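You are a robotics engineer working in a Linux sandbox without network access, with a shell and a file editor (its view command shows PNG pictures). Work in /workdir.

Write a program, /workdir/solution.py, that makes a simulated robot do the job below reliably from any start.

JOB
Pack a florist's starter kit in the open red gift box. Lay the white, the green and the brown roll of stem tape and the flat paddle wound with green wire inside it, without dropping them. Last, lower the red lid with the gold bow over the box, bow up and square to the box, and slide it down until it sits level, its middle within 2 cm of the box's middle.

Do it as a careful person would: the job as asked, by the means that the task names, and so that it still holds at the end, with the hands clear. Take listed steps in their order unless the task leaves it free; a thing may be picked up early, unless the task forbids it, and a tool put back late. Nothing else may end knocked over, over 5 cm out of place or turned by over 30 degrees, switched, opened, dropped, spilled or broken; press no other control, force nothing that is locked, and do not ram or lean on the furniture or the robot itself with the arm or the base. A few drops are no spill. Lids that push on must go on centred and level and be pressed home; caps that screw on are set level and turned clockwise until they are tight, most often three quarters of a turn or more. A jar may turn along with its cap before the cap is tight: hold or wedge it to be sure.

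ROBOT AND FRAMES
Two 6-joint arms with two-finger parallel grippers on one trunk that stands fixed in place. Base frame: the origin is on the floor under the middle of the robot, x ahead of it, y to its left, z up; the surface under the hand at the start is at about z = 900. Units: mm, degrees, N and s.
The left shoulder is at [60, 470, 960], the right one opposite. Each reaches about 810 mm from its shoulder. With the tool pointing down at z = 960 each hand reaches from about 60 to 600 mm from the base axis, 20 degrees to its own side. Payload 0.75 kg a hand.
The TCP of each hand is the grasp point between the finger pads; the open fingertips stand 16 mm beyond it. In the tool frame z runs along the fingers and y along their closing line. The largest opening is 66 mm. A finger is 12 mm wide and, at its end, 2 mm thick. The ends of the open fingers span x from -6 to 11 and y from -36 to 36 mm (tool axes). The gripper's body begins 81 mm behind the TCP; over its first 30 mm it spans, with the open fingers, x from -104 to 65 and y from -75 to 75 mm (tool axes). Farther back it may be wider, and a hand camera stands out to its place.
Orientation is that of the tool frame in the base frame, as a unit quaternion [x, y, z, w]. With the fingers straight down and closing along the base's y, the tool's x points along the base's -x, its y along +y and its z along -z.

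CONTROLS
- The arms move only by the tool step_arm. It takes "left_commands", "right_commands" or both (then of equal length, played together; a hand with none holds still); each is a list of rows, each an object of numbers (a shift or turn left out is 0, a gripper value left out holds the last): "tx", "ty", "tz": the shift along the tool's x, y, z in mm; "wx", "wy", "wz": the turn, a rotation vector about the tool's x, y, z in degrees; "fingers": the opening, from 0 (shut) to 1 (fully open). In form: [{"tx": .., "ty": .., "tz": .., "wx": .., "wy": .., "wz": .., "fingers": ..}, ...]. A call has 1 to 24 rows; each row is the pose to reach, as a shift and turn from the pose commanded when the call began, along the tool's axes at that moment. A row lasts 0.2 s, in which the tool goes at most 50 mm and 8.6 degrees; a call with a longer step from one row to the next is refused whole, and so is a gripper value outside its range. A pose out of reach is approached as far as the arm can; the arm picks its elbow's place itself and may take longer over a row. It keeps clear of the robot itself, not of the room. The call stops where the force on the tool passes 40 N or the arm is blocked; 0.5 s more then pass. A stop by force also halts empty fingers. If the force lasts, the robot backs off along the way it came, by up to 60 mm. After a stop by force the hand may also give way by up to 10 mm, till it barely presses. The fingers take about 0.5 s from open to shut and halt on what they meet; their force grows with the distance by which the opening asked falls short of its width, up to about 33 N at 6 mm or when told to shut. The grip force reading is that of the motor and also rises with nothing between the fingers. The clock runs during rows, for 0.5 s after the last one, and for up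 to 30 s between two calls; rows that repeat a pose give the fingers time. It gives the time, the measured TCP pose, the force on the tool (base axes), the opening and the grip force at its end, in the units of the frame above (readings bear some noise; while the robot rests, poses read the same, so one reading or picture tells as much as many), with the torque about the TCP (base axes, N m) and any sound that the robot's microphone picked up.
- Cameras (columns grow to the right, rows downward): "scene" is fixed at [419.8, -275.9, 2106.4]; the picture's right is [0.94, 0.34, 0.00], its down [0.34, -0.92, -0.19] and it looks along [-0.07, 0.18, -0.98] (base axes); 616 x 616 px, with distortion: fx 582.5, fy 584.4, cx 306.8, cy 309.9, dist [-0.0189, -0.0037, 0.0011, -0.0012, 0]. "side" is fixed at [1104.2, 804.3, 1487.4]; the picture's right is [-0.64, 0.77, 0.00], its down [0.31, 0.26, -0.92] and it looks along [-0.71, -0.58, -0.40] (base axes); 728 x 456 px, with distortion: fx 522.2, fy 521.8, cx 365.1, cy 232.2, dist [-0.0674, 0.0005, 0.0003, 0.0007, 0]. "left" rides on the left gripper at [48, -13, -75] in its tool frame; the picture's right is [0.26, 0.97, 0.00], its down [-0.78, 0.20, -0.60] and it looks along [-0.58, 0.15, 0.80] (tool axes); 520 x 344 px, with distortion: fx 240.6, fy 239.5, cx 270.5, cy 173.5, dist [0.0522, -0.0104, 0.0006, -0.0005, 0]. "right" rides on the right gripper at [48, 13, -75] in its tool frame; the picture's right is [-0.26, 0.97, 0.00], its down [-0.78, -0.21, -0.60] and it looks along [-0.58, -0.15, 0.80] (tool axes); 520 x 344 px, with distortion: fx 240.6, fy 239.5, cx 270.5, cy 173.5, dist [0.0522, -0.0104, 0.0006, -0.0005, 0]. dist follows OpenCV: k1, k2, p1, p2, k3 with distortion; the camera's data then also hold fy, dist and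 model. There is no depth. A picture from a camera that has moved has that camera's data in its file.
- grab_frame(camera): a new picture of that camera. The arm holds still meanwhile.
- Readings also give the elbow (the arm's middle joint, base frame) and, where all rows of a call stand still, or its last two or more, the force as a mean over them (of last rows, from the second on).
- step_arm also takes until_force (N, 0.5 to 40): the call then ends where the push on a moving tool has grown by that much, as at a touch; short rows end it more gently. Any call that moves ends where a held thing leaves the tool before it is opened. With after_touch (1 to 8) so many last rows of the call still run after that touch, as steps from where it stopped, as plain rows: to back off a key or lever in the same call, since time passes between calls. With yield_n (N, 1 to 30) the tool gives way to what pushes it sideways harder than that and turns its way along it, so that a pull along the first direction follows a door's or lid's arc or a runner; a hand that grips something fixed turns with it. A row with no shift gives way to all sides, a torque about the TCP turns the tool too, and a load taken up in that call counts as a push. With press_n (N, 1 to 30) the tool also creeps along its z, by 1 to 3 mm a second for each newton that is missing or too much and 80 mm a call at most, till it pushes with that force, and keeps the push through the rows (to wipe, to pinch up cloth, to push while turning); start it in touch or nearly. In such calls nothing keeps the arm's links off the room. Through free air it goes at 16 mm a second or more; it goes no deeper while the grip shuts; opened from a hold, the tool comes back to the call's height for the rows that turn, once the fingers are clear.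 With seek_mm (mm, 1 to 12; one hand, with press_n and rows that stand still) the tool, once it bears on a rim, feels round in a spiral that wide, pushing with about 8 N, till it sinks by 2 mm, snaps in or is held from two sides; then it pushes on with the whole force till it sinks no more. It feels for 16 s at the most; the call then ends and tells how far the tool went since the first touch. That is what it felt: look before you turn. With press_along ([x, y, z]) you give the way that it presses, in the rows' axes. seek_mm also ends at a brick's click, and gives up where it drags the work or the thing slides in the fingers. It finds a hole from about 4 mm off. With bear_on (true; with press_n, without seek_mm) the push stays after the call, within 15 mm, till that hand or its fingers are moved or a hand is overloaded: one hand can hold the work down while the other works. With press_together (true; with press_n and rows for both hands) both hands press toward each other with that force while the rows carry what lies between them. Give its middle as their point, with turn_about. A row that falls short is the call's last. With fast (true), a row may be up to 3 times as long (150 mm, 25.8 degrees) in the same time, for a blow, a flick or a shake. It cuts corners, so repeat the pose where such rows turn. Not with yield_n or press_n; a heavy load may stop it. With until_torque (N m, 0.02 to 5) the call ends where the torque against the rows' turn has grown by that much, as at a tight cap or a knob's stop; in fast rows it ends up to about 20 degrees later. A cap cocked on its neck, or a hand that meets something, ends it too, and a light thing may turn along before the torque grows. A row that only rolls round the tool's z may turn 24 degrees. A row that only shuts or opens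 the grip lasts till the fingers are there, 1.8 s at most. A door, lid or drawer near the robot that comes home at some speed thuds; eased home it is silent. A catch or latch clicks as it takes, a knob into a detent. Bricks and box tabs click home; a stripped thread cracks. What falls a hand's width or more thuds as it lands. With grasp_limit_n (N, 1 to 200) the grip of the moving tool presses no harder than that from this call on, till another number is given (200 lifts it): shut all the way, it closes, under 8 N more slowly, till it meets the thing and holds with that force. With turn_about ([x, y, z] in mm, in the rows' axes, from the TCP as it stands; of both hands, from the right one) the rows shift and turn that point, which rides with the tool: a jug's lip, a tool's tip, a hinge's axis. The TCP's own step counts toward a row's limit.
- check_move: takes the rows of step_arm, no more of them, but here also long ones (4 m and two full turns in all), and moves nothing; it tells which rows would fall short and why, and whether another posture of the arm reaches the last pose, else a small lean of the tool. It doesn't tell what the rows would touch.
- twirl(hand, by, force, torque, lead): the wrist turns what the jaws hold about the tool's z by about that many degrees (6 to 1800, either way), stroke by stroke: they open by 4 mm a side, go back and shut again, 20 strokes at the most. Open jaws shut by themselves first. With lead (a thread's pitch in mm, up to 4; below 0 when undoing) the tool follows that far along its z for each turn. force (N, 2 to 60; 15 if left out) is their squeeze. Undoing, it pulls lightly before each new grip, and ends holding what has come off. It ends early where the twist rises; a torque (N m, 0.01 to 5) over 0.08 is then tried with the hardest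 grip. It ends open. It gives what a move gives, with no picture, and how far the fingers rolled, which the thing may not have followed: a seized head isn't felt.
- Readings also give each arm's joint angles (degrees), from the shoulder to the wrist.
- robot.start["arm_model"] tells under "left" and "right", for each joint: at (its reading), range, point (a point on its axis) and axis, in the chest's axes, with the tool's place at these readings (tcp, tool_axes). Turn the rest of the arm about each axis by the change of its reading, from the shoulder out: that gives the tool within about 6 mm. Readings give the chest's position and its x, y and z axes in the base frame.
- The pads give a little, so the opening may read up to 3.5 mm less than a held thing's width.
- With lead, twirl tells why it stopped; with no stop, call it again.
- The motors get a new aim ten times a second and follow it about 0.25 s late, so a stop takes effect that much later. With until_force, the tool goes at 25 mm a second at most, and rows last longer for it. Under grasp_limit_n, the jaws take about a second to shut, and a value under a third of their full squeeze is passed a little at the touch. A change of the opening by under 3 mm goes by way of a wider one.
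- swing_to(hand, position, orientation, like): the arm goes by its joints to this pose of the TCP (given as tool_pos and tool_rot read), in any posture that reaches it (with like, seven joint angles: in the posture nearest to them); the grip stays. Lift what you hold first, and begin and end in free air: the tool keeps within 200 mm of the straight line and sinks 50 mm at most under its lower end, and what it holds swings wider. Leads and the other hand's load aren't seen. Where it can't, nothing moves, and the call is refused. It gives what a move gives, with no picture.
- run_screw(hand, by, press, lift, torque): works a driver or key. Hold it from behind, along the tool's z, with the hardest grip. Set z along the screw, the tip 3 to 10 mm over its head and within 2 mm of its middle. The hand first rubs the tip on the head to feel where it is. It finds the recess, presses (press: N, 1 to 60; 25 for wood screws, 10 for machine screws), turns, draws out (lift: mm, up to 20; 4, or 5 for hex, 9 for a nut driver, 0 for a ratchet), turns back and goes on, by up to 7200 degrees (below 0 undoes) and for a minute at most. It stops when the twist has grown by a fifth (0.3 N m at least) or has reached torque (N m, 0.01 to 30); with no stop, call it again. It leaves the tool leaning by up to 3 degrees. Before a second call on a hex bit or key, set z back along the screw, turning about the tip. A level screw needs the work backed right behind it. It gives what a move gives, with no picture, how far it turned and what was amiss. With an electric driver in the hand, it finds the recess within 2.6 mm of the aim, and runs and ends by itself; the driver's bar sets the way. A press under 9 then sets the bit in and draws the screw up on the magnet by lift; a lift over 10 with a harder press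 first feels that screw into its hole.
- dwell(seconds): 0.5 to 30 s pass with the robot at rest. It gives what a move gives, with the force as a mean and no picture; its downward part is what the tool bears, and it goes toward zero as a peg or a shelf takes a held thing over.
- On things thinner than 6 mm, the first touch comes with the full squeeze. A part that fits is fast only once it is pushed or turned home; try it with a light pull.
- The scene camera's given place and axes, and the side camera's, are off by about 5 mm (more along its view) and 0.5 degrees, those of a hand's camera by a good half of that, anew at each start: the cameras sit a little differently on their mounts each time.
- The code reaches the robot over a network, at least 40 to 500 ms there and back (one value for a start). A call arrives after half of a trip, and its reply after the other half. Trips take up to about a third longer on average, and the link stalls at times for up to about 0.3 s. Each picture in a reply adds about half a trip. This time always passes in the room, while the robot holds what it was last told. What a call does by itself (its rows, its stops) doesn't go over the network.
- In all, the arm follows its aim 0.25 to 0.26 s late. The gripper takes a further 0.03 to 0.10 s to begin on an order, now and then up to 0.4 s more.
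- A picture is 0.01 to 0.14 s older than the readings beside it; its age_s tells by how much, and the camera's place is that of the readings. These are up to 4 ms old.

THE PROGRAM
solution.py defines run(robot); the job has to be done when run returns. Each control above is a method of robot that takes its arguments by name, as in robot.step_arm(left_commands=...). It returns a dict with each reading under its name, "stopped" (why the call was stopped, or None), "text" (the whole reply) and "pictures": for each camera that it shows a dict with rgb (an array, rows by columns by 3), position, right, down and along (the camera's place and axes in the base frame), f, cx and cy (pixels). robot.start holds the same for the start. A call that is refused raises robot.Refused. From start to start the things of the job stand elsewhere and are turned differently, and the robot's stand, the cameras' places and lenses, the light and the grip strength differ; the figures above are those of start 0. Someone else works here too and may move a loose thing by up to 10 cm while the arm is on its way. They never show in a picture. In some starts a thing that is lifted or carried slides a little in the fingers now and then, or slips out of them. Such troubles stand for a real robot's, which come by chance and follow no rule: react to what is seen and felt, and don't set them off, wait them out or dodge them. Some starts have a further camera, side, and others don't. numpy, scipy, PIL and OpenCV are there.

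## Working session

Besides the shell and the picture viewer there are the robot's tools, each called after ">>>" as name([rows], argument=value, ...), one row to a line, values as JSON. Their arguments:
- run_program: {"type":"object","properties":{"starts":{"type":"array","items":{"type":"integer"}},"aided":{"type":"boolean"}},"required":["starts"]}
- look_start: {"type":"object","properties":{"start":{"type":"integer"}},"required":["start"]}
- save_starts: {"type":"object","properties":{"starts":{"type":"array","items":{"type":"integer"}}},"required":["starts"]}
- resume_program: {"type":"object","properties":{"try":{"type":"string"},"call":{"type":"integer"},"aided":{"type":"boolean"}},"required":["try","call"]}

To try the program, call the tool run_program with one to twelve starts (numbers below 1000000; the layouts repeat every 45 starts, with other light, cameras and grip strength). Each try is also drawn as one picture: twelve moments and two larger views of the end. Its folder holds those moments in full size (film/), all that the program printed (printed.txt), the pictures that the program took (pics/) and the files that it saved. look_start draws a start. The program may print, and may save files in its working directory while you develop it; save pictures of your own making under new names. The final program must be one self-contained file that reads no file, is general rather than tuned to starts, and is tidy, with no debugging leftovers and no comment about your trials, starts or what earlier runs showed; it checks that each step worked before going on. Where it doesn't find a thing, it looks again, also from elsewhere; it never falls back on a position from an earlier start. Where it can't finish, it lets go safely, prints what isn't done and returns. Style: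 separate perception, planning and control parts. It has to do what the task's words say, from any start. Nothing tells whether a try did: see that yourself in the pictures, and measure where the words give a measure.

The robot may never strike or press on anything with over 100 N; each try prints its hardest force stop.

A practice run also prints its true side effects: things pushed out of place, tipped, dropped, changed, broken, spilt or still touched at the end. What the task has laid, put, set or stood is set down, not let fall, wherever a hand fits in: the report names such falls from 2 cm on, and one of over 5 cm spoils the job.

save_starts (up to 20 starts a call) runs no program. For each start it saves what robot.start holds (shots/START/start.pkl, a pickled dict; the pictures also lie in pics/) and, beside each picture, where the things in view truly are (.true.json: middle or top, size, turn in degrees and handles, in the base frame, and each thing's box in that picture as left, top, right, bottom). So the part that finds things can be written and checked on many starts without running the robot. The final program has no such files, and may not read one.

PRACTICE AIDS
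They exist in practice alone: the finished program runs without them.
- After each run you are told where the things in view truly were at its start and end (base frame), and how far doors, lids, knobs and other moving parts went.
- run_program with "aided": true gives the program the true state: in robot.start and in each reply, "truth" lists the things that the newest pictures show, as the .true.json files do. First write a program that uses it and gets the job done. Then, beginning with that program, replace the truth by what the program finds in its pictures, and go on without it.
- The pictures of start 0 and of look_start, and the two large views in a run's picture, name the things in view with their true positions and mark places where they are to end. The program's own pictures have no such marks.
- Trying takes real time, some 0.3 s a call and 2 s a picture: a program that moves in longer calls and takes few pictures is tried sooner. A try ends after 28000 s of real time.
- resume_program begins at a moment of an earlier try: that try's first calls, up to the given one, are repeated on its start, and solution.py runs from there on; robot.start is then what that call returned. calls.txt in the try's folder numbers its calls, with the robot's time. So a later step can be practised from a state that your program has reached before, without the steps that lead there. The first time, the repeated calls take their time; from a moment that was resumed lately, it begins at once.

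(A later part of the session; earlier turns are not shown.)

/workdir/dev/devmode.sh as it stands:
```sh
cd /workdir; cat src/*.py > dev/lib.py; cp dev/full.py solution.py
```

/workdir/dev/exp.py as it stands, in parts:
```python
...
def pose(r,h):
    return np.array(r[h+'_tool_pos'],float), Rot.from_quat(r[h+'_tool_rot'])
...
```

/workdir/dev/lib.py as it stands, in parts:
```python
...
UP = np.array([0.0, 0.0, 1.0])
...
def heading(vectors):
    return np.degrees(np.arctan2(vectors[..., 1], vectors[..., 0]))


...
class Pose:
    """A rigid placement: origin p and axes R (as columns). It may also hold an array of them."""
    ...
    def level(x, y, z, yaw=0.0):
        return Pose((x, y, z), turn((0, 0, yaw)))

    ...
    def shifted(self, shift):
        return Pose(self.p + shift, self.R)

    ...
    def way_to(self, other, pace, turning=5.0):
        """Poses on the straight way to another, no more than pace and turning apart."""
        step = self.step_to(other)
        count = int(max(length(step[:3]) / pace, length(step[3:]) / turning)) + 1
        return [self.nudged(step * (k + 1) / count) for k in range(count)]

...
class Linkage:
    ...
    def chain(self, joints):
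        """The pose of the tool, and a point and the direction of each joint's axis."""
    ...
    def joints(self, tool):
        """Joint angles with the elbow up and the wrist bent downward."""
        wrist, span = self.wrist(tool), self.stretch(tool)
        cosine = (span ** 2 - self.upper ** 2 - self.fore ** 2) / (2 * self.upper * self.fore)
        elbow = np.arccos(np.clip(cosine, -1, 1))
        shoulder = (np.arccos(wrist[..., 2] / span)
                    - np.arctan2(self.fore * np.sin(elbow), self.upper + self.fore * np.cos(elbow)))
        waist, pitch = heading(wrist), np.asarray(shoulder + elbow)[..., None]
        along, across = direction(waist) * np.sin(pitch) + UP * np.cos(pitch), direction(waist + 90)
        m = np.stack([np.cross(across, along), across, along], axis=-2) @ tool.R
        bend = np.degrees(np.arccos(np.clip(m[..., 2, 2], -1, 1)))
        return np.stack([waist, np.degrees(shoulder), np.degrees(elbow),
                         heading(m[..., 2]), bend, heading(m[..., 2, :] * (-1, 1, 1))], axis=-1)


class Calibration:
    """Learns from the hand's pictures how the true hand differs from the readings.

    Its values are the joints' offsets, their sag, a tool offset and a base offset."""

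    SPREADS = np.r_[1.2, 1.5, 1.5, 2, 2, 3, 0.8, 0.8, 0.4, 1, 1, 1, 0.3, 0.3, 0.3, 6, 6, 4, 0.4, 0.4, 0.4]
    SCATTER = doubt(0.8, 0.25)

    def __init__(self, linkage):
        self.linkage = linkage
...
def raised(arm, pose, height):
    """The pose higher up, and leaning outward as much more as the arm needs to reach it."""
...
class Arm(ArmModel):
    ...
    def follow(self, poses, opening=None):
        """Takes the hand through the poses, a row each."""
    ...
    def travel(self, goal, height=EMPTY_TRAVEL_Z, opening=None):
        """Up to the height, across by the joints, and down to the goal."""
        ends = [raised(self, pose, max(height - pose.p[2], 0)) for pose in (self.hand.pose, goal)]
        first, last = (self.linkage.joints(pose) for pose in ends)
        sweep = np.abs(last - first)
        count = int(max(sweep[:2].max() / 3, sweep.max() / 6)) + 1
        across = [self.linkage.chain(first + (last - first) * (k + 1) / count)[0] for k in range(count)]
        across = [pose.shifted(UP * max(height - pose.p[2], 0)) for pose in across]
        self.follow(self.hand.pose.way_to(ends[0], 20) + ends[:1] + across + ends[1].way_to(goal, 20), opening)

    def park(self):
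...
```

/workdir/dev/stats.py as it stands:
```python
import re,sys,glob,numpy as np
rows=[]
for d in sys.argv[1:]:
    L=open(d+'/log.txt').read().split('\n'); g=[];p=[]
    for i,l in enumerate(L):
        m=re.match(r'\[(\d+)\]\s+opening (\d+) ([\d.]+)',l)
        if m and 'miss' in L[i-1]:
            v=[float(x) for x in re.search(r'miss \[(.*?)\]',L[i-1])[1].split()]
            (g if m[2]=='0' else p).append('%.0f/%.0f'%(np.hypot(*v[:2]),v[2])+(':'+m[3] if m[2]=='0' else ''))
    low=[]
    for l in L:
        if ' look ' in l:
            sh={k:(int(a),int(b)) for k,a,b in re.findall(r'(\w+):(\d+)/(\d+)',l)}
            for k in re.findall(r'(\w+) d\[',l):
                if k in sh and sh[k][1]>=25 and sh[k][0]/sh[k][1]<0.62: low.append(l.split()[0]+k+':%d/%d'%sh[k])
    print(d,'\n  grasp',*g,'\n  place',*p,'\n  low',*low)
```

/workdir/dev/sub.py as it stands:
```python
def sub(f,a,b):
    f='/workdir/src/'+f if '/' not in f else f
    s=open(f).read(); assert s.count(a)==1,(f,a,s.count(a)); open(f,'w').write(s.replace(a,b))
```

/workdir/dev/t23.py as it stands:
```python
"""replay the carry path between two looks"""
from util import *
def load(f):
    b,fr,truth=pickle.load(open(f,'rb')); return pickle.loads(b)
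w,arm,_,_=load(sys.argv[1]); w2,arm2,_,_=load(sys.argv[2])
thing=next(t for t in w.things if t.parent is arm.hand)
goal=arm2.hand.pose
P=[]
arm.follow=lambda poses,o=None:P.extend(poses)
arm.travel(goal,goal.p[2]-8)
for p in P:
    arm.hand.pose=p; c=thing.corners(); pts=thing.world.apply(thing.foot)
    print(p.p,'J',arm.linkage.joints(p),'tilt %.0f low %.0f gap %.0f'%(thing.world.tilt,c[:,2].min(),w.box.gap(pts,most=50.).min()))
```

```bash
cd /workdir/dev; python - <<'E'
from sub import sub
sub('3_kinematics.py','''                         heading(m[..., 2]), bend, heading(m[..., 2, :] * (-1, 1, 1))], axis=-1)
''','''                         heading(m[..., 2]), bend, heading(m[..., 2, :] * (-1, 1, 1))], axis=-1)

    def swing(self, first, last):
        """Poses on a swing by the joints, but turned about the wrist so that a level load stays level."""
        start, sweep = self.joints(first), self.joints(last) - self.joints(first)
        count = int(np.abs(sweep / (3, 3, 6, 6, 6, 6)).max()) + 1
        for share in np.arange(1, count + 1) / count:
            tool = self.chain(start + share * sweep)[0]
            upward = tool.R @ ((1 - share) * first.R[2] + share * last.R[2])
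            axes = Rotation.align_vectors(UP, upward)[0].as_matrix() @ tool.R
            yield Pose(tool.p + self.hand * (axes - tool.R)[:, 2], axes)
''')
sub('8_control.py','''        """Up to the height, across by the joints, and down to the goal."""
        ends = [raised(self, pose, max(height - pose.p[2], 0)) for pose in (self.hand.pose, goal)]
        first, last = (self.linkage.joints(pose) for pose in ends)
        sweep = np.abs(last - first)
        count = int(max(sweep[:2].max() / 3, sweep.max() / 6)) + 1
        across = [self.linkage.chain(first + (last - first) * (k + 1) / count)[0] for k in range(count)]
        across = [pose.shifted(UP * max(height - pose.p[2], 0)) for pose in across]
        self.follow(self.hand.pose.way_to(ends[0], 20) + ends[:1] + across + ends[1].way_to(goal, 20), opening)
''','''        """Up to the height, across, and down to the goal."""
        first, last = (raised(self, pose, max(height - pose.p[2], 0)) for pose in (self.hand.pose, goal))
        across = [pose.shifted(UP * max(height - pose.p[2], 0)) for pose in self.linkage.swing(first, last)]
        self.follow(self.hand.pose.way_to(first, 20) + [first] + across + last.way_to(goal, 20), opening)
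''')
E
cd ..; sh dev/devmode.sh; cd dev; python t23.py ../runs/020_start102/st/139_look.pkl ../runs/020_start102/st/143_look.pkl; python -c "
from lib import *
print(Rotation.align_vectors(UP, UP)[0].as_rotvec(), Rotation.align_vectors(UP, UP*0.9+1e-9)[0].as_rotvec())
import scipy; print(scipy.__version__)"; python stats.py ../runs/020_*
```

```text
[ 506.13 -260.09  988.16] J [   7.34   27.06   88.1    61.94   59.06 -100.87] tilt 1 low 939 gap 43
[ 506.13 -260.09 1004.94] J [  7.34  25.8   86.49  60.47  60.45 -97.96] tilt 1 low 956 gap 43
[ 506.13 -260.09 1021.72] J [  7.34  24.68  84.7   59.09  61.91 -95.09] tilt 1 low 973 gap 43
[ 506.13 -260.09 1038.49] J [  7.34  23.7   82.73  57.8   63.45 -92.27] tilt 1 low 990 gap 43
[ 506.13 -260.09 1055.27] J [  7.34  22.89  80.58  56.59  65.06 -89.5 ] tilt 1 low 1006 gap 43
[ 506.13 -260.09 1055.27] J [  7.34  22.89  80.58  56.59  65.06 -89.5 ] tilt 1 low 1006 gap 43
[ 510.17 -247.24 1055.84] J [  9.13  23.44  79.81  56.66  62.89 -87.48] tilt 0 low 1008 gap 36
[ 514.53 -234.55 1056.39] J [ 10.92  23.99  79.04  56.62  60.48 -85.26] tilt 0 low 1008 gap 37
[ 519.21 -222.09 1056.92] J [ 12.7   24.54  78.27  56.43  57.83 -82.83] tilt 0 low 1009 gap 37
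[ 524.17 -209.94 1057.42] J [ 14.49  25.1   77.5   56.06  54.95 -80.13] tilt 1 low 1008 gap 38
[ 529.37 -198.19 1057.91] J [ 16.28  25.65  76.72  55.44  51.86 -77.14] tilt 1 low 1008 gap 38
[ 534.74 -186.92 1058.37] J [ 18.06  26.2   75.95  54.5   48.58 -73.79] tilt 1 low 1008 gap 39
[ 540.21 -176.22 1058.81] J [ 19.85  26.75  75.18  53.15  45.13 -69.99] tilt 2 low 1008 gap 39
[ 545.68 -166.18 1059.23] J [ 21.64  27.31  74.41  51.25  41.56 -65.63] tilt 2 low 1008 gap 39
[ 551.02 -156.87 1059.63] J [ 23.42  27.86  73.64  48.63  37.93 -60.55] tilt 2 low 1008 gap 40
[ 556.11 -148.33 1060.01] J [ 25.21  28.41  72.87  45.07  34.33 -54.52] tilt 2 low 1008 gap 40
[ 560.79 -140.59 1060.37] J [ 27.    28.96  72.1   40.26  30.86 -47.27] tilt 3 low 1008 gap 40
[ 564.9  -133.64 1060.7 ] J [ 28.78  29.52  71.33  33.86  27.69 -38.45] tilt 3 low 1007 gap 40
[ 568.28 -127.45 1061.02] J [ 30.57  30.07  70.56  25.55  25.03 -27.75] tilt 3 low 1007 gap 40
[ 570.79 -121.94 1061.31] J [ 32.36  30.62  69.79  15.27  23.14 -15.14] tilt 4 low 1007 gap 39
[ 572.3  -117.   1061.58] J [34.14 31.17 69.01  3.52 22.25 -1.11] tilt 4 low 1007 gap 39
[ 572.71 -112.49 1061.84] J [35.93 31.73 68.24 -8.54 22.48 13.18] tilt 4 low 1006 gap 38
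[ 571.96 -108.28 1062.07] J [ 37.72  32.28  67.47 -19.63  23.76  26.41] tilt 4 low 1006 gap 38
[ 570.02 -104.21 1062.28] J [ 39.5   32.83  66.7  -28.93  25.87  37.79] tilt 5 low 1006 gap 37
[ 566.9  -100.12 1062.47] J [ 41.29  33.38  65.93 -36.31  28.56  47.15] tilt 5 low 1005 gap 37
[ 562.63  -95.88 1062.64] J [ 43.08  33.94  65.16 -42.    31.57  54.73] tilt 5 low 1005 gap 36
[ 557.26  -91.36 1062.79] J [ 44.86  34.49  64.39 -46.35  34.75  60.88] tilt 6 low 1004 gap 35
[ 550.88  -86.47 1062.92] J [ 46.65  35.04  63.62 -49.68  37.95  65.91] tilt 6 low 1004 gap 35
[ 543.58  -81.11 1063.03] J [ 48.44  35.59  62.85 -52.24  41.09  70.06] tilt 6 low 1004 gap 34
[ 535.44  -75.23 1063.12] J [ 50.22  36.14  62.08 -54.24  44.1   73.53] tilt 7 low 1003 gap 32
[ 526.56  -68.79 1063.19] J [ 52.01  36.7   61.3  -55.8   46.95  76.45] tilt 7 low 1003 gap 31
[ 517.    -61.77 1063.24] J [ 53.8   37.25  60.53 -57.03  49.6   78.92] tilt 7 low 1002 gap 31
[ 506.86  -54.15 1063.27] J [ 55.58  37.8   59.76 -58.02  52.03  81.03] tilt 7 low 1002 gap 29
[ 496.17  -45.93 1063.28] J [ 57.37  38.35  58.99 -58.82  54.22  82.82] tilt 8 low 1001 gap 29
[ 484.99  -37.11 1063.27] J [ 59.16  38.91  58.22 -59.46  56.18  84.33] tilt 8 low 1001 gap 28
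[ 484.99  -37.11 1063.27] J [ 59.16  38.91  58.22 -59.46  56.18  84.33] tilt 8 low 1001 gap 28
[0. 0. 0.] [ 1.11111111e-09 -1.11111111e-09  0.00000000e+00]
1.16.1
../runs/020_start101 
  grasp 0/1:21.5 1/-0:22.4 1/-0:22.9 0/1:49.4 1/2:49.2 1/0:14.6 1/2:15.4 
  place 1/-4 2/-3 2/-3 1/-3 2/-3 0/-2 
  low
../runs/020_start102 
  grasp 1/2:23.4 1/-1:21.0 0/-0:22.6 1/-1:23.0 0/0:49.4 2/0:15.4 1/1:15.2 1/2:15.1 1/0:15.5 
  place 1/-4 1/-2 1/-2 2/-4 1/-3 2/-3 0/-1 2/-1 
  low [17]white:3/188 [139]lid:139/242 [177]lid:145/260 [243]box:49/80
../runs/020_start103 
  grasp 2/-1:22.3 1/-1:21.0 1/-1:21.2 0/-0:21.7 1/-0:21.6 1/-1:49.2 1/-0:15.1 
  place 1/-2 1/-3 1/-2 1/-3 1/-2 2/-2 
  low
../runs/020_start104 
  grasp 1/-0:22.1 1/0:22.4 1/0:22.2 1/-0:49.5 2/1:49.8 0/0:15.3 
  place 1/-3 1/-3 1/-3 0/-3 2/-3 
  low
../runs/020_start105 
  grasp 1/1:21.0 0/1:21.9 1/0:22.5 1/-1:22.0 1/-1:49.3 1/0:15.4 
  place 1/-1 1/-4 0/-2 1/-2 1/-3 
  low
../runs/020_start106 
  grasp 0/-0:21.7 1/-1:21.5 2/-1:22.2 1/0:49.1 1/0:15.1 
  place 2/-4 1/-4 1/-3 1/-4 
  low [113]box:15/35 [116]box:25/49
../runs/020_start107 
  grasp 0/1:21.8 2/-1:22.7 0/-0:22.8 1/-0:49.3 1/0:15.2 1/0:15.7 
  place 1/-4 1/-3 2/-3 0/-2 1/-2 
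  low [89]box:85/187 [131]box:15/36
../runs/020_start108 
  grasp 2/-1:22.9 0/1:21.9 1/1:23.4 1/-1:22.4 1/0:49.4 1/1:49.2 1/2:15.1 1/1:15.2 
  place 1/-4 1/-3 2/-3 2/-3 2/-4 1/-3 1/-2 
  low [61]green:8/180
../runs/020_start110 
  grasp 0/0:22.0 0/-1:22.3 1/-0:22.5 1/0:49.2 1/-1:49.1 1/0:15.1 
  place 1/-4 1/-3 2/-3 1/-3 2/-3 
  low
../runs/020_start113 
  grasp 0/1:23.0 2/2:22.0 1/-0:21.5 2/1:22.2 1/1:49.6 1/-1:15.3 2/0:15.6 
  place 1/-4 1/-3 2/-3 1/-2 1/-2 1/-2 
  low [134]box:23/43 [167]box:38/62
../runs/020_start117 
  grasp 0/1:21.6 1/1:22.0 1/-0:22.4 0/1:49.2 1/0:15.1 1/1:15.4 
  place 1/-4 1/-3 2/-3 1/-4 2/-3 
  low
../runs/020_start119 
  grasp 0/0:22.3 1/-1:22.6 1/-0:23.2 1/1:49.3 2/2:15.0 
  place 1/-4 1/-3 2/-3 1/-3 
  low
```

>>> run_program(starts=[102,147,155,149,151,135,136,137,139,140,141,143], aided=true)

```text
start 102: the program ran to its end; ended at 388 s after 174 calls; force stops 0; side effects: none; picture: runs/021_start102/film.png
truly, at the start (base frame, mm): stem tape middle [327.0, 157.0, 906.0], turned 96.0 degrees; gift box top [510.0, -33.0, 904.0], turned 87.0 degrees; stem tape middle [331.0, 260.0, 906.0], turned 88.0 degrees; stem tape middle [310.0, 35.0, 906.0], turned 72.0 degrees; paddle of florist wire middle [306.0, -124.0, 909.0], turned 83.0 degrees; box lid middle [511.0, -258.0, 926.0], turned -107.0 degrees; gift box middle [510.0, -33.0, 936.0], turned 87.0 degrees
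truly, at the end (base frame, mm): stem tape middle [513.0, -51.0, 910.0], turned 123.0 degrees; stem tape middle [516.0, -51.0, 923.0], turned 117.0 degrees; stem tape middle [519.0, -52.0, 936.0], turned 49.0 degrees; paddle of florist wire middle [519.0, -44.0, 952.0], turned 13.0 degrees; box lid middle [512.0, -31.0, 972.0], turned 178.0 degrees; gift box middle [512.0, -30.0, 936.0], turned 87.0 degrees
The kit is in the box and the lid is on.

start 147: the program ran to its end; ended at 354 s after 174 calls; force stops 0; side effects: none; picture: runs/021_start147/film.png
truly, at the start (base frame, mm): stem tape middle [327.0, 157.0, 906.0], turned 96.0 degrees; gift box top [510.0, -33.0, 904.0], turned 87.0 degrees; stem tape middle [331.0, 260.0, 906.0], turned 88.0 degrees; stem tape middle [310.0, 35.0, 906.0], turned 72.0 degrees; paddle of florist wire middle [306.0, -124.0, 909.0], turned 83.0 degrees; box lid middle [511.0, -258.0, 926.0], turned -107.0 degrees; gift box middle [510.0, -33.0, 936.0], turned 87.0 degrees
truly, at the end (base frame, mm): stem tape middle [530.0, -19.0, 910.0], turned 125.0 degrees; gift box top [508.0, -32.0, 904.0], turned 88.0 degrees; stem tape middle [535.0, -19.0, 923.0], turned 115.0 degrees; stem tape middle [473.0, -59.0, 910.0], turned 99.0 degrees; paddle of florist wire middle [531.0, -25.0, 939.0], turned 58.0 degrees; box lid middle [507.0, -32.0, 972.0], turned 178.0 degrees; gift box middle [508.0, -32.0, 936.0], turned 88.0 degrees
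The kit is in the box and the lid is on.

start 155: the program ran to its end; ended at 284 s after 133 calls; force stops 0; side effects: none; picture: runs/021_start155/film.png
truly, at the start (base frame, mm): stem tape middle [569.0, 163.0, 906.0], turned 3.0 degrees; gift box top [501.0, -14.0, 904.0], turned 85.0 degrees; stem tape middle [352.0, 267.0, 906.0], turned 115.0 degrees; stem tape middle [356.0, 84.0, 906.0], turned 177.0 degrees; paddle of florist wire middle [314.0, -79.0, 909.0], turned 170.0 degrees; box lid middle [433.0, -215.0, 926.0], turned -179.0 degrees; gift box middle [501.0, -14.0, 936.0], turned 85.0 degrees
truly, at the end (base frame, mm): stem tape middle [480.0, -23.0, 910.0], turned 27.0 degrees; gift box top [503.0, -16.0, 904.0], turned 85.0 degrees; stem tape middle [481.0, -23.0, 923.0], turned 125.0 degrees; stem tape middle [478.0, -20.0, 936.0], turned -152.0 degrees; paddle of florist wire middle [484.0, -22.0, 952.0], turned -97.0 degrees; box lid middle [502.0, -17.0, 972.0], turned -96.0 degrees; gift box middle [503.0, -16.0, 936.0], turned 85.0 degrees
The kit is in the box and the lid is on.

start 149: the program ran to its end; ended at 299 s after 133 calls; force stops 0; side effects: none; picture: runs/021_start149/film.png
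truly, at the start (base frame, mm): stem tape middle [595.0, 161.0, 906.0], turned 9.0 degrees; gift box top [496.0, 13.0, 904.0], turned -180.0 degrees; stem tape middle [407.0, 254.0, 906.0], turned 123.0 degrees; stem tape middle [320.0, 35.0, 906.0], turned 19.0 degrees; paddle of florist wire middle [312.0, -82.0, 909.0], turned -10.0 degrees; box lid middle [471.0, -233.0, 926.0], turned 10.0 degrees; gift box middle [496.0, 13.0, 936.0], turned -180.0 degrees
truly, at the end (base frame, mm): stem tape middle [496.0, 33.0, 910.0], turned -32.0 degrees; gift box top [494.0, 12.0, 904.0], turned -180.0 degrees; stem tape middle [503.0, 34.0, 923.0], turned 80.0 degrees; stem tape middle [502.0, 35.0, 936.0], turned 20.0 degrees; paddle of florist wire middle [503.0, 26.0, 952.0], turned 45.0 degrees; box lid middle [494.0, 11.0, 972.0], turned 90.0 degrees; gift box middle [494.0, 12.0, 936.0], turned -180.0 degrees
The kit is in the box and the lid is on.

start 151: the program ran to its end; ended at 283 s after 130 calls; force stops 0; side effects: none; picture: runs/021_start151/film.png
truly, at the start (base frame, mm): stem tape middle [451.0, 156.0, 906.0], turned 20.0 degrees; gift box top [463.0, -2.0, 904.0], turned -101.0 degrees; stem tape middle [353.0, 247.0, 906.0], turned -110.0 degrees; stem tape middle [312.0, -33.0, 906.0], turned 65.0 degrees; paddle of florist wire middle [323.0, -191.0, 909.0], turned 109.0 degrees; box lid middle [516.0, -258.0, 926.0], turned 157.0 degrees; gift box middle [463.0, -2.0, 936.0], turned -101.0 degrees
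truly, at the end (base frame, mm): stem tape middle [446.0, -4.0, 910.0], turned 55.0 degrees; gift box top [465.0, -2.0, 904.0], turned -101.0 degrees; stem tape middle [444.0, -4.0, 923.0], turned -92.0 degrees; stem tape middle [442.0, -1.0, 936.0], turned 90.0 degrees; paddle of florist wire middle [445.0, 0.0, 952.0], turned 79.0 degrees; box lid middle [466.0, -2.0, 972.0], turned -101.0 degrees; gift box middle [465.0, -2.0, 936.0], turned -101.0 degrees
The kit is in the box and the lid is on.

start 135: the program ran to its end; ended at 341 s after 157 calls; force stops 0; side effects: none; picture: runs/021_start135/film.png
truly, at the start (base frame, mm): stem tape middle [587.0, 200.0, 906.0], turned -23.0 degrees; gift box top [536.0, 28.0, 904.0], turned 156.0 degrees; stem tape middle [478.0, 215.0, 906.0], turned 2.0 degrees; stem tape middle [315.0, 67.0, 906.0], turned 165.0 degrees; paddle of florist wire middle [351.0, -126.0, 909.0], turned -106.0 degrees; box lid middle [527.0, -317.0, 926.0], turned -34.0 degrees; gift box middle [536.0, 28.0, 936.0], turned 156.0 degrees
truly, at the end (base frame, mm): stem tape middle [520.0, 34.0, 910.0], turned -35.0 degrees; gift box top [539.0, 28.0, 904.0], turned 155.0 degrees; stem tape middle [518.0, 37.0, 923.0], turned -12.0 degrees; stem tape middle [522.0, 34.0, 936.0], turned -116.0 degrees; paddle of florist wire middle [525.0, 31.0, 952.0], turned -116.0 degrees; box lid middle [540.0, 29.0, 972.0], turned 65.0 degrees; gift box middle [539.0, 28.0, 936.0], turned 155.0 degrees
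truly, parts that move: leaf shine spray trigger turns from 0 (shut) to 20 (open) degrees: -0 at the start, -0 to -0 on the way, -0 at the end
Setback: the green roll isn't where it was expected.
The kit is in the box and the lid is on.

start 136: the program ran to its end; ended at 370 s after 176 calls; force stops 0; side effects: none; picture: runs/021_start136/film.png
truly, at the start (base frame, mm): stem tape middle [499.0, 326.0, 906.0], turned -126.0 degrees; gift box top [561.0, 67.0, 904.0], turned 17.0 degrees; stem tape middle [372.0, 395.0, 906.0], turned -158.0 degrees; stem tape middle [343.0, 185.0, 906.0], turned -154.0 degrees; paddle of florist wire middle [319.0, -61.0, 909.0], turned 35.0 degrees; box lid middle [567.0, -188.0, 926.0], turned -21.0 degrees; gift box middle [561.0, 67.0, 936.0], turned 17.0 degrees
truly, at the end (base frame, mm): stem tape middle [560.0, 87.0, 910.0], turned 178.0 degrees; gift box top [564.0, 67.0, 904.0], turned 17.0 degrees; stem tape middle [559.0, 88.0, 923.0], turned 145.0 degrees; stem tape middle [559.0, 89.0, 936.0], turned 179.0 degrees; paddle of florist wire middle [562.0, 80.0, 952.0], turned 153.0 degrees; box lid middle [563.0, 67.0, 972.0], turned 107.0 degrees; gift box middle [564.0, 67.0, 936.0], turned 17.0 degrees
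The kit is in the box and the lid is on.

start 137: the program ran to its end; ended at 325 s after 151 calls; force stops 0; side effects: none; picture: runs/021_start137/film.png
truly, at the start (base frame, mm): stem tape middle [495.0, 262.0, 906.0], turned 158.0 degrees; gift box top [538.0, -7.0, 904.0], turned 106.0 degrees; stem tape middle [369.0, 290.0, 906.0], turned -93.0 degrees; stem tape middle [358.0, 100.0, 906.0], turned 38.0 degrees; paddle of florist wire middle [373.0, -60.0, 909.0], turned 86.0 degrees; box lid middle [541.0, -221.0, 926.0], turned -178.0 degrees; gift box middle [538.0, -7.0, 936.0], turned 106.0 degrees
truly, at the end (base frame, mm): stem tape middle [533.0, 11.0, 910.0], turned 115.0 degrees; gift box top [538.0, -5.0, 904.0], turned 107.0 degrees; stem tape middle [535.0, 7.0, 923.0], turned -136.0 degrees; stem tape middle [517.0, 6.0, 936.0], turned 89.0 degrees; paddle of florist wire middle [529.0, 4.0, 952.0], turned 47.0 degrees; box lid middle [538.0, -6.0, 972.0], turned -164.0 degrees; gift box middle [538.0, -5.0, 936.0], turned 107.0 degrees
The kit is in the box and the lid is on.

start 139: the program ran to its end; ended at 634 s after 247 calls; force stops 0; side effects: none; picture: runs/021_start139/film.png
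truly, at the start (base frame, mm): stem tape middle [577.0, 186.0, 906.0], turned 143.0 degrees; gift box top [525.0, -15.0, 904.0], turned -100.0 degrees; stem tape middle [431.0, 239.0, 906.0], turned -140.0 degrees; stem tape middle [310.0, 32.0, 906.0], turned 73.0 degrees; paddle of florist wire middle [315.0, -186.0, 909.0], turned 48.0 degrees; box lid middle [489.0, -298.0, 926.0], turned -82.0 degrees; gift box middle [525.0, -15.0, 936.0], turned -100.0 degrees
truly, at the end (base frame, mm): stem tape middle [516.0, 0.0, 910.0], turned 164.0 degrees; gift box top [538.0, -2.0, 904.0], turned -101.0 degrees; stem tape middle [524.0, 0.0, 923.0], turned -121.0 degrees; stem tape middle [516.0, 2.0, 936.0], turned 47.0 degrees; paddle of florist wire middle [526.0, -1.0, 952.0], turned 48.0 degrees; box lid middle [538.0, -3.0, 972.0], turned -101.0 degrees; gift box middle [538.0, -2.0, 936.0], turned -101.0 degrees
Setback: the white roll isn't where it was expected.
Setback: the lid didn't go down.
Setback: the lid didn't go down.
The kit is in the box and the lid is on.

start 140: the program ran to its end; ended at 291 s after 151 calls; force stops 0; side effects: none; picture: runs/021_start140/film.png
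truly, at the start (base frame, mm): stem tape middle [468.0, 334.0, 906.0], turned -172.0 degrees; gift box top [550.0, 117.0, 904.0], turned 69.0 degrees; stem tape middle [314.0, 248.0, 906.0], turned 85.0 degrees; stem tape middle [327.0, 145.0, 906.0], turned -21.0 degrees; paddle of florist wire middle [309.0, -56.0, 909.0], turned -75.0 degrees; box lid middle [583.0, -187.0, 926.0], turned -96.0 degrees; gift box middle [550.0, 117.0, 936.0], turned 69.0 degrees
truly, at the end (base frame, mm): stem tape middle [531.0, 120.0, 910.0], turned -176.0 degrees; gift box top [550.0, 116.0, 904.0], turned 69.0 degrees; stem tape middle [533.0, 119.0, 923.0], turned 110.0 degrees; stem tape middle [531.0, 118.0, 936.0], turned 5.0 degrees; paddle of florist wire middle [536.0, 120.0, 952.0], turned -65.0 degrees; box lid middle [550.0, 117.0, 972.0], turned -21.0 degrees; gift box middle [550.0, 116.0, 936.0], turned 69.0 degrees
The kit is in the box and the lid is on.

start 141: the program ran to its end; ended at 356 s after 175 calls; force stops 0; side effects: none; picture: runs/021_start141/film.png
truly, at the start (base frame, mm): stem tape middle [500.0, 112.0, 906.0], turned 91.0 degrees; gift box top [539.0, -44.0, 904.0], turned -174.0 degrees; stem tape middle [323.0, 121.0, 906.0], turned -53.0 degrees; stem tape middle [302.0, 6.0, 906.0], turned 31.0 degrees; paddle of florist wire middle [345.0, -299.0, 909.0], turned -43.0 degrees; box lid middle [529.0, -301.0, 926.0], turned 15.0 degrees; gift box middle [539.0, -44.0, 936.0], turned -174.0 degrees
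truly, at the end (base frame, mm): stem tape middle [519.0, -41.0, 910.0], turned 71.0 degrees; stem tape middle [519.0, -39.0, 923.0], turned -106.0 degrees; stem tape middle [520.0, -40.0, 936.0], turned -24.0 degrees; paddle of florist wire middle [526.0, -41.0, 952.0], turned 51.0 degrees; box lid middle [540.0, -39.0, 972.0], turned 6.0 degrees; gift box middle [540.0, -38.0, 936.0], turned -175.0 degrees
Setback: the white roll isn't where it was expected.
The kit is in the box and the lid is on.

start 143: the program ran to its end; ended at 358 s after 174 calls; force stops 0; side effects: none; picture: runs/021_start143/film.png
truly, at the start (base frame, mm): stem tape middle [605.0, 123.0, 906.0], turned 153.0 degrees; gift box top [450.0, -96.0, 904.0], turned -90.0 degrees; stem tape middle [342.0, 164.0, 906.0], turned 4.0 degrees; stem tape middle [317.0, -124.0, 906.0], turned 4.0 degrees; paddle of florist wire middle [335.0, -274.0, 909.0], turned 100.0 degrees; box lid middle [529.0, -330.0, 926.0], turned -91.0 degrees; gift box middle [450.0, -96.0, 936.0], turned -90.0 degrees
truly, at the end (base frame, mm): stem tape middle [460.0, -107.0, 910.0], turned 140.0 degrees; stem tape middle [470.0, -108.0, 923.0], turned 45.0 degrees; stem tape middle [472.0, -109.0, 936.0], turned -12.0 degrees; paddle of florist wire middle [466.0, -107.0, 952.0], turned 46.0 degrees; box lid middle [456.0, -92.0, 972.0], turned -179.0 degrees; gift box middle [456.0, -91.0, 936.0], turned -89.0 degrees
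The kit is in the box and the lid is on.
```

```bash
cd /workdir/runs/021_start139; awk '/PLAN lid/{f=1} f' log.txt | cut -c1-300
```

```text
[120] === PLAN lid right lean 0 final False merit 1.9 end (430.0 -210.0 900.0 y60.0 t0.0) stretch 499 489 3s
[122] look box:229/237 lid:308/333 green:1/2 brown:1/2 paddle:38/50 c4 dh [0.1 -1.4 1.4 0.1 -0.1 -0.1] lid d[1.0 -2.2 -0.0 -0.0 0.0 0.4] (487.7 -290.8 900.0 y97.7 t0.0) T(489 -298 z900-952 y-82 t0)
[123]   miss [-0.6 -0.1 0.7 -0.1 0.3 0.1] F [3.8 3.3 6.6] w 42.3
[124] look box:139/139 lid:356/361 c3 dh [0.0 -1.8 0.1 0.1 0.1 -0.1] lid d[0.3 -1.6 -0.0 -0.0 0.0 -0.0] (487.9 -292.4 900.0 y97.6 t0.0) T(489 -298 z900-952 y-82 t0)
[125]   miss [-0.8 0.2 0.3 -0.1 0.2 0.0] F [0.9 0.8 4.5] w 42.3
[126] look box:153/153 lid:352/357 c2 dh [0.1 -1.4 0.0 0.2 0.1 -0.0] lid d[0.2 -1.4 -0.0 -0.0 -0.0 -0.0] (488.1 -293.7 900.0 y97.6 t0.0) T(489 -298 z900-952 y-82 t0)
[127]   miss [-0.8 -0.3 0.3 -0.2 -0.0 0.1] F [4.1 1.4 6.8] w 42.3
[128]   opening 0 14.7
[129]   miss [-0.1 -0.1 1.2 0.1 -0.2 -0.1] F [-2.6 0.5 -9.8] w 14.7
[130] look box:27/27 lid:277/279 c2 dh [0.1 0.2 0.3 0.1 -0.0 0.0] lid d[0.1 -1.1 0.2 0.0 -0.0 -2.6] (489.2 -293.3 923.9 y100.3 t0.1) T(490 -297 z924-976 y-80 t0) box d[-0.0 -0.1 -0.0 0.0 0.0 -0.0] (524.1 -6.2 900.0 y-10.6 t0.0) T(526 -15 z900-972 y-100 t0)
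[132] look box:25/25 lid:274/279 c0 dh [-0.2 0.1 -0.1 -0.0 0.1 0.1] lid d[-0.2 -0.0 -0.0 -0.0 -0.2 -0.0] (430.9 -209.0 1004.1 y60.2 t0.6) T(433 -217 z1003-1057 y-120 t0) box d[0.1 -0.1 0.0 0.0 0.0 -0.0] (524.2 -6.3 900.0 y-10.6 t0.0) T(526 -15 z900-972 y-100 t0)
[133]   miss [-0.3 -0.6 1.0 -0.3 0.1 0.2] F [4.6 2.4 7.2] w 14.7
[134]   miss [-0.4 -1.0 -2.2 -0.3 0.4 0.0] F [11.2 7.6 18.2] w 14.7
[135]   opening 42 41.5
[136]   miss [0.4 -0.4 -0.0 -0.1 -0.1 -0.4] F [-2.4 -2.4 -9.9] w 41.7
[137] look box:237/241 lid:335/363 green:0/1 brown:1/2 paddle:31/36 c5 dh [0.0 -0.1 0.8 -0.4 -0.1 0.0] lid d[-4.2 2.5 -0.0 0.0 0.0 0.0] (425.8 -207.5 900.0 y60.0 t0.0) T(428 -215 z900-952 y-120 t0)
[140] survey lid(426.4 -205.0 900.0 y59.7 t0.0)T(428 -215 z900-952 y-120 t0)
[140] === PLAN lid right lean 55 final True merit 3.6 end (524.1 -6.1 972.1 y79.4 t0.0) stretch 326 560 0s
[142] look box:288/313 lid:111/114 paddle:10/14 c7 dh [-1.7 0.7 -1.4 -0.2 0.4 0.3] lid d[-0.9 -2.6 -0.0 -0.0 0.0 0.8] (425.5 -207.7 900.0 y60.5 t0.0) T(428 -215 z900-952 y-120 t0)
[143]   miss [-0.9 1.0 0.9 0.2 0.3 0.4] F [3.0 0.4 7.0] w 41.7
[144] look box:160/183 lid:179/257 c2 dh [0.5 -0.0 0.8 0.2 -0.2 -0.2] lid d[0.3 1.0 -0.0 -0.0 0.0 -0.6] (425.8 -206.7 900.0 y59.9 t0.0) T(428 -215 z900-952 y-120 t0)
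[145]   miss [0.0 0.1 -0.2 0.1 0.4 0.1] F [3.0 -1.4 6.7] w 41.7
[146] look box:80/86 lid:243/339 c0 dh [0.1 0.1 -0.3 -0.1 0.0 -0.1] lid d[-0.2 0.2 -0.0 -0.0 0.0 -0.2] (425.6 -206.5 900.0 y59.8 t0.0) T(428 -215 z900-952 y-120 t0)
[147]   miss [0.4 0.1 0.6 0.4 0.4 -0.1] F [4.2 1.3 5.7] w 41.7
[148]   opening 0 15.3
[149]   miss [-0.4 -0.4 -0.8 -0.0 0.2 -0.1] F [-1.7 0.5 -8.8] w 15.3
[150] look box:10/13 lid:179/277 c0 dh [0.2 -0.1 0.0 -0.0 -0.0 -0.1] lid d[0.6 -0.0 -0.5 0.4 -0.2 0.0] (426.1 -206.7 925.7 y59.5 t0.5) T(429 -214 z925-979 y-120 t0) box d[-0.1 0.0 -0.0 -0.0 -0.0 0.1] (524.0 -6.0 900.0 y-10.5 t0.0) T(526 -15 z900-972 y-100 t0)
[153] look box:46/47 lid:321/483 c10 dh [-0.3 0.5 -0.1 -0.1 0.1 0.0] lid d[-0.5 -0.7 1.1 -0.4 0.1 -0.6] (517.0 -10.5 1017.9 y80.2 t6.7) T(516 -19 z1005-1085 y-100 t7) box d[-0.3 -2.3 -0.0 0.0 -0.0 0.4] (523.7 -8.3 900.0 y-10.1 t0.0) T(526 -15 z900-972 y-100 t0)
[154]   miss [-0.3 1.4 -2.2 0.3 0.4 -0.2] F [20.1 13.5 1.8] w 15.3
[156] look box:71/71 lid:301/391 c10 dh [0.3 -0.4 0.1 0.0 -0.0 0.0] lid d[4.7 1.1 -4.5 -0.4 12.2 0.3] (515.8 -21.5 995.1 y79.3 t9.4) T(516 -24 z983-1065 y-100 t7) box d[-1.1 -6.5 -0.0 0.0 -0.0 -0.1] (522.6 -14.8 900.0 y-10.1 t0.0) T(526 -15 z900-972 y-100 t0)
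[157]   miss [-1.1 1.2 -1.7 0.2 0.8 0.2] F [3.4 3.2 6.7] w 15.2
[158]   miss [1.2 0.4 1.6 0.4 0.1 0.0] F [-19.7 -13.1 -1.0] w 15.2
[159]   miss [0.7 -0.2 0.2 0.1 0.2 0.0] F [-20.4 -12.2 -1.4] w 15.2
[160]   miss [-1.3 1.6 -2.3 0.1 0.3 0.3] F [22.2 13.6 -1.0] w 15.2
[161]   miss [-2.1 1.8 -11.6 -0.7 0.5 0.8] F [-1.3 -4.0 11.8] w 15.3
[163] look box:30/30 lid:183/222 c2 dh [-0.0 -0.4 -0.0 0.0 -0.0 -0.0] lid d[0.1 -1.2 -1.9 0.1 2.2 0.4] (526.4 -18.3 955.9 y78.7 t1.4) T(528 -24 z942-1023 y-101 t10) box d[-1.7 0.3 0.0 -0.0 -0.0 -0.1] (520.9 -14.5 900.0 y-10.2 t0.0) T(531 -11 z899-972 y-101 t0)
[163] TROUBLE the lid didn't go down
[164]   opening 0 15.5
[166]   miss [-0.1 0.9 -0.1 -0.0 0.4 0.3] F [14.3 4.9 2.3] w 15.5
[167]   miss [-1.0 1.2 0.7 0.2 0.4 0.1] F [2.4 2.0 7.2] w 15.5
[168]   miss [-1.4 0.2 0.7 0.2 0.2 0.0] F [2.5 1.3 5.8] w 15.5
[169]   miss [-1.4 0.2 0.2 0.2 0.1 0.1] F [3.9 -0.2 6.5] w 15.5
[170]   miss [-0.4 0.6 0.0 0.3 0.2 0.1] F [2.9 -1.2 6.6] w 15.5
[171]   miss [-0.8 0.2 1.3 0.4 0.3 0.2] F [3.3 0.3 5.7] w 15.5
[172]   miss [0.3 -0.4 1.0 0.1 0.2 -0.4] F [2.1 2.9 5.9] w 15.5
[173]   miss [-1.8 -0.6 -3.9 -0.6 0.1 0.4] F [2.4 -1.1 10.3] w 15.4
[174]   opening 42 42.2
[174] PRINT Setback: the lid didn't go down.
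[178] survey box(529.6 -2.4 900.0 y-11.1 t0.0)T(531 -11 z900-972 y-101 t0) lid(427.6 -204.4 900.0 y59.4 t0.0)T(429 -214 z900-952 y-120 t0) white(510.1 1.0 903.5 y-11.1 t0.0)T(510 -9 z904-917 y165 t0) green(517.0 -0.8 916.6 y-11.1 t0.0)T(517 -8 z917-930 y-121 t0) brown(509.7 1.7 929.7 y33.9 t0.0)T(51
[178] === PLAN lid right lean 55 final True merit 3.0 end (529.6 -2.4 972.1 y78.9 t0.0) stretch 327 565 0s
[180] look box:298/324 lid:100/109 paddle:11/13 c3 dh [-0.4 0.5 0.5 0.2 0.1 -0.0] lid d[-1.0 -3.0 -0.0 -0.0 0.0 0.7] (426.6 -207.4 900.0 y60.1 t0.0) T(429 -214 z900-952 y-120 t0)
[181]   miss [-2.0 2.1 0.7 0.4 0.1 0.3] F [2.6 3.1 5.4] w 42.2
[182] look box:154/183 lid:185/264 c1 dh [-0.1 0.1 -0.3 -0.0 -0.2 0.0] lid d[0.1 1.6 -0.0 -0.0 0.0 -0.7] (426.7 -205.8 900.0 y59.5 t0.0) T(429 -214 z900-952 y-120 t0)
[183]   miss [-1.3 1.2 -0.0 0.5 0.2 0.0] F [3.7 -0.5 7.1] w 42.2
[184] look box:80/84 lid:241/334 c0 dh [0.1 -0.0 0.0 -0.0 -0.0 -0.1] lid d[-0.2 0.2 -0.0 -0.0 0.0 -0.1] (426.5 -205.6 900.0 y59.3 t0.0) T(429 -214 z900-952 y-120 t0)
[185]   miss [-1.0 1.0 0.6 0.3 0.3 0.1] F [2.3 1.3 5.5] w 42.2
[186]   opening 0 15.1
[187]   miss [-0.1 -0.7 -0.1 0.1 0.2 -0.2] F [-1.3 0.6 -10.1] w 15.1
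[188] look box:13/18 lid:177/279 c0 dh [-0.0 0.0 0.0 0.0 -0.0 0.0] lid d[0.5 -0.7 -0.6 0.5 -0.2 0.2] (427.0 -206.0 925.0 y59.1 t0.4) T(430 -214 z925-979 y-120 t0) box d[0.0 -0.0 -0.0 0.0 0.0 -0.0] (529.6 -2.4 900.0 y-11.1 t0.0) T(531 -11 z900-972 y-101 t0)
[191] look box:63/63 lid:345/455 c5 dh [-0.2 0.0 0.3 0.1 -0.0 0.0] lid d[4.7 -1.0 -3.7 -1.0 14.6 -0.2] (523.1 -13.7 1014.8 y78.6 t11.4) T(524 -15 z1003-1084 y-100 t7) box d[2.0 -2.9 0.0 0.0 0.0 0.4] (531.6 -5.3 900.0 y-10.7 t0.0) T(531 -11 z900-972 y-101 t0)
[192]   miss [1.3 1.5 2.4 0.5 0.2 0.1] F [2.7 2.7 4.7] w 15.1
[194] look box:76/94 lid:176/234 c3 dh [-0.2 0.0 -0.1 -0.0 -0.0 -0.0] lid d[-0.4 -0.6 -1.9 0.2 0.5 -0.5] (523.2 -13.9 993.0 y79.3 t7.0) T(523 -22 z960-1079 y-100 t20) box d[-1.1 -0.4 -0.0 0.0 -0.0 -0.1] (530.6 -5.7 900.0 y-10.8 t0.0) T(531 -11 z900-972 y-101 t0)
[195]   miss [-0.6 2.1 0.3 0.4 0.8 -0.2] F [5.1 3.3 6.3] w 15.1
[196]   miss [0.3 0.1 1.2 0.3 -0.2 -0.1] F [-16.0 -10.4 0.6] w 15.1
[197]   miss [0.7 0.5 -2.2 -0.2 0.1 0.1] F [-20.6 -13.2 -0.3] w 15.1
[198]   miss [-1.2 -0.5 -5.6 -0.6 0.2 0.4] F [22.7 13.8 0.1] w 15.0
[199]   miss [-2.0 -0.8 -11.9 -1.4 0.3 0.7] F [9.6 4.1 11.9] w 15.2
[201] look lid:185/220 c0 dh [-0.1 -0.1 0.0 0.0 -0.0 -0.0] lid d[0.6 -0.6 -0.4 0.6 -0.2 -0.0] (533.2 -4.5 955.3 y78.0 t1.6) T(535 -12 z942-1023 y-102 t10) box d[0.0 0.0 0.0 0.0 0.0 0.0] (530.6 -5.7 900.0 y-10.8 t0.0) T(538 -2 z899-972 y-102 t0)
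[201] TROUBLE the lid didn't go down
[202]   opening 0 15.0
[204]   miss [-0.4 0.9 -1.5 0.4 0.3 -0.1] F [13.9 5.9 1.6] w 15.0
[205]   miss [-0.9 1.1 0.3 0.2 0.2 0.3] F [3.1 -2.0 7.1] w 15.0
[206]   miss [-1.4 0.7 0.9 0.2 0.2 0.5] F [3.2 -1.0 6.0] w 15.0
[207]   miss [-0.3 0.7 0.4 0.2 0.3 0.3] F [1.8 1.2 6.5] w 15.0
[208]   miss [-1.2 1.1 1.0 0.3 0.3 0.3] F [4.2 0.0 6.8] w 15.0
[209]   miss [-0.8 1.1 1.2 0.4 0.4 0.3] F [4.1 0.6 5.9] w 15.0
[210]   miss [0.0 0.2 0.6 0.0 -0.1 0.1] F [3.5 0.3 5.9] w 15.0
[211]   miss [-2.0 0.9 -4.7 -0.7 0.2 0.5] F [2.0 -0.3 10.1] w 15.5
[212]   opening 42 42.2
[212] PRINT Setback: the lid didn't go down.
[216] survey box(535.9 6.6 900.0 y-11.9 t0.0)T(538 -2 z900-972 y-102 t0) lid(429.1 -206.0 900.0 y58.7 t0.0)T(431 -216 z900-952 y-121 t0) white(516.5 10.2 903.5 y-11.9 t0.0)T(516 0 z904-917 y164 t0) green(523.3 8.3 916.6 y-11.9 t0.0)T(523 0 z917-930 y-121 t0) brown(516.1 10.9 929.7 y33.1 t0.0)T(515 3
[216] === PLAN lid right lean 55 final True merit 1.2 end (535.9 6.6 972.1 y78.1 t0.0) stretch 327 574 0s
[218] look box:315/345 lid:109/117 paddle:12/13 c3 dh [-0.5 -0.1 0.8 -0.1 0.1 0.0] lid d[-1.6 -2.9 -0.0 -0.0 0.0 0.6] (427.5 -208.9 900.0 y59.3 t0.0) T(431 -216 z900-952 y-121 t0)
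[219]   miss [-0.5 1.0 0.5 -0.0 0.3 0.1] F [2.7 1.7 7.0] w 42.2
[220] look box:156/182 lid:189/267 c1 dh [0.2 -0.2 -0.6 0.1 -0.1 -0.1] lid d[0.2 1.5 -0.0 -0.0 0.0 -0.5] (427.7 -207.3 900.0 y58.7 t0.0) T(431 -216 z900-952 y-121 t0)
[221]   miss [-0.7 0.4 0.5 0.2 -0.0 -0.1] F [3.4 -0.8 6.4] w 42.2
[222] look box:79/83 lid:243/334 c0 dh [0.0 0.0 -0.2 -0.0 -0.0 -0.0] lid d[0.2 0.0 -0.0 -0.0 0.0 -0.2] (427.9 -207.3 900.0 y58.5 t0.0) T(431 -216 z900-952 y-121 t0)
[223]   miss [-0.9 -0.1 0.7 0.3 0.1 -0.1] F [2.6 0.1 5.4] w 42.2
[224]   opening 0 15.2
[225]   miss [0.9 0.1 -0.1 0.1 0.2 -0.2] F [-1.1 0.2 -9.2] w 15.1
[226] look box:10/10 lid:175/275 c0 dh [0.1 -0.0 0.0 -0.0 -0.0 -0.0] lid d[0.2 -0.7 -0.6 0.5 -0.3 0.2] (427.6 -208.4 925.2 y58.1 t0.4) T(432 -216 z925-979 y-121 t0) box d[-0.1 0.0 0.0 -0.0 -0.0 0.0] (535.9 6.6 900.0 y-11.8 t0.0) T(538 -2 z900-972 y-102 t0)
[229] look lid:313/476 c1 dh [0.2 0.1 -0.1 -0.1 0.0 0.0] lid d[-0.8 -0.7 1.6 -0.5 0.1 -0.5] (530.2 2.7 1016.6 y78.9 t6.7) T(529 -6 z1004-1084 y-101 t7) box d[0.0 0.0 0.0 -0.0 0.0 0.0] (535.9 6.6 900.0 y-11.8 t0.0) T(538 -2 z900-972 y-102 t0)
[230]   miss [1.1 -1.2 0.4 0.1 0.1 -0.3] F [23.7 16.4 2.0] w 15.1
[232] look box:113/115 lid:304/473 c11 dh [0.2 -0.4 0.1 -0.1 -0.0 -0.0] lid d[-0.1 -0.3 0.2 0.1 0.0 0.1] (527.9 2.6 994.3 y78.5 t6.9) T(527 -7 z981-1062 y-101 t7) box d[-0.7 -2.5 -0.0 0.0 -0.0 0.2] (535.1 4.1 900.0 y-11.6 t0.0) T(538 -2 z900-972 y-102 t0)
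[233]   miss [-0.8 0.9 -2.5 0.0 0.3 0.2] F [21.3 15.0 2.7] w 15.1
[234]   miss [0.4 1.1 2.0 0.0 -0.1 0.2] F [-22.8 -15.1 -4.2] w 15.1
[235]   miss [0.1 0.3 1.4 0.4 -0.1 -0.4] F [-26.1 -16.9 -4.4] w 15.1
[236]   miss [-0.7 0.3 1.4 0.4 0.2 -0.1] F [28.6 19.6 1.4] w 15.1
[237]   miss [-0.8 0.2 -1.8 -0.1 0.2 -0.1] F [-1.0 -1.8 6.2] w 15.1
[239] look lid:337/450 c0 dh [0.2 0.3 -0.1 -0.0 0.0 0.0] lid d[0.0 0.1 0.1 -0.0 -0.2 0.2] (536.3 4.3 945.3 y78.4 t0.3) T(538 -3 z945-998 y-101 t0) box d[0.0 0.0 0.0 0.0 0.0 0.0] (535.1 4.1 900.0 y-11.6 t0.0) T(538 -2 z900-972 y-101 t0)
[240]   opening 42 42.3
[241]   miss [0.4 -0.3 -0.6 0.2 0.2 -0.3] F [-4.0 -1.9 -9.0] w 42.3
[243] look lid:334/416 c1 dh [-0.3 0.2 0.1 -0.0 0.1 0.2] lid d[0.1 -0.0 -1.9 -0.5 -0.4 -0.0] (536.9 3.8 944.2 y78.3 t0.7) T(538 -3 z946-998 y-101 t0) box d[0.5 -0.5 -0.0 -0.0 -0.0 -0.0] (536.8 3.8 900.0 y-11.6 t0.0) T(538 -2 z900-972 y-101 t0)
[247] survey
[247] PRINT The kit is in the box and the lid is on.
```

```bash
cd /workdir; python dev/stats.py runs/021_*
```

```text
runs/021_start102 
  grasp 1/1:21.6 0/2:22.1 1/-2:21.1 1/-0:21.8 1/-0:22.3 1/-1:49.3 1/-0:15.4 
  place 1/-3 2/-4 1/-2 3/-2 1/-4 1/-4 
  low
runs/021_start135 
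  grasp 1/0:21.5 1/0:22.9 1/1:23.6 1/1:49.2 0/1:49.2 1/2:15.1 
  place 2/-6 1/-3 1/-4 1/-2 2/-3 
  low [39]green:5/181
runs/021_start136 
  grasp 0/1:22.0 1/0:22.1 1/-1:22.5 1/-0:49.4 1/2:49.2 0/-0:15.0 2/1:14.9 
  place 2/-3 1/-2 1/-3 1/-3 3/-3 2/-2 
  low [161]box:42/83
runs/021_start137 
  grasp 1/1:22.7 1/-1:22.4 1/-0:22.4 0/1:49.4 1/1:49.5 2/2:15.1 
  place 1/-4 2/-3 2/-3 1/-2 2/-3 
  low [109]paddle:130/212
runs/021_start139 
  grasp 1/1:22.5 0/-0:22.8 1/1:22.9 1/-2:49.1 1/0:14.7 0/1:15.3 1/1:15.1 1/1:15.2 
  place 0/-4 2/-3 2/-3 2/-4 1/-2 2/-4 2/-5 
  low [18]white:0/191
runs/021_start140 
  grasp 1/0:21.2 0/-1:21.4 1/0:21.8 1/-0:49.4 1/1:15.1 1/-0:15.5 
  place 2/-4 2/-3 2/-2 1/-2 1/-3 
  low
runs/021_start141 
  grasp 1/1:20.8 1/1:22.1 0/1:22.5 2/-0:23.0 1/0:49.4 1/1:15.1 0/1:15.0 
  place 1/-3 0/-4 1/-3 1/-3 1/-3 1/-2 
  low
runs/021_start143 
  grasp 1/-0:22.9 0/2:21.5 1/1:21.2 2/2:21.5 1/1:21.4 1/-0:49.4 1/2:14.9 
  place 0/-2 1/-4 2/-2 1/-3 2/-2 2/-3 
  low [48]white:106/176
runs/021_start147 
  grasp 1/0:21.7 1/-0:22.2 1/-0:21.4 1/-0:22.7 1/1:21.5 1/0:49.7 1/0:15.5 
  place 1/-3 1/-3 1/-2 1/-3 2/-4 2/-3 
  low
runs/021_start149 
  grasp 1/2:22.5 1/0:22.0 0/-0:22.0 2/1:49.2 0/-0:15.2 
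  place 1/-3 2/-3 1/-3 1/-4 
  low
runs/021_start151 
  grasp 1/-0:22.0 1/0:22.6 1/-0:22.1 1/0:49.4 1/0:15.4 
  place 2/-4 1/-3 1/-3 2/-3 
  low [116]box:47/101
runs/021_start155 
  grasp 0/-0:21.9 0/-0:22.6 0/-0:22.2 1/1:49.2 2/1:15.0 
  place 1/-4 2/-2 1/-3 2/-4 
  low [119]box:45/76
```

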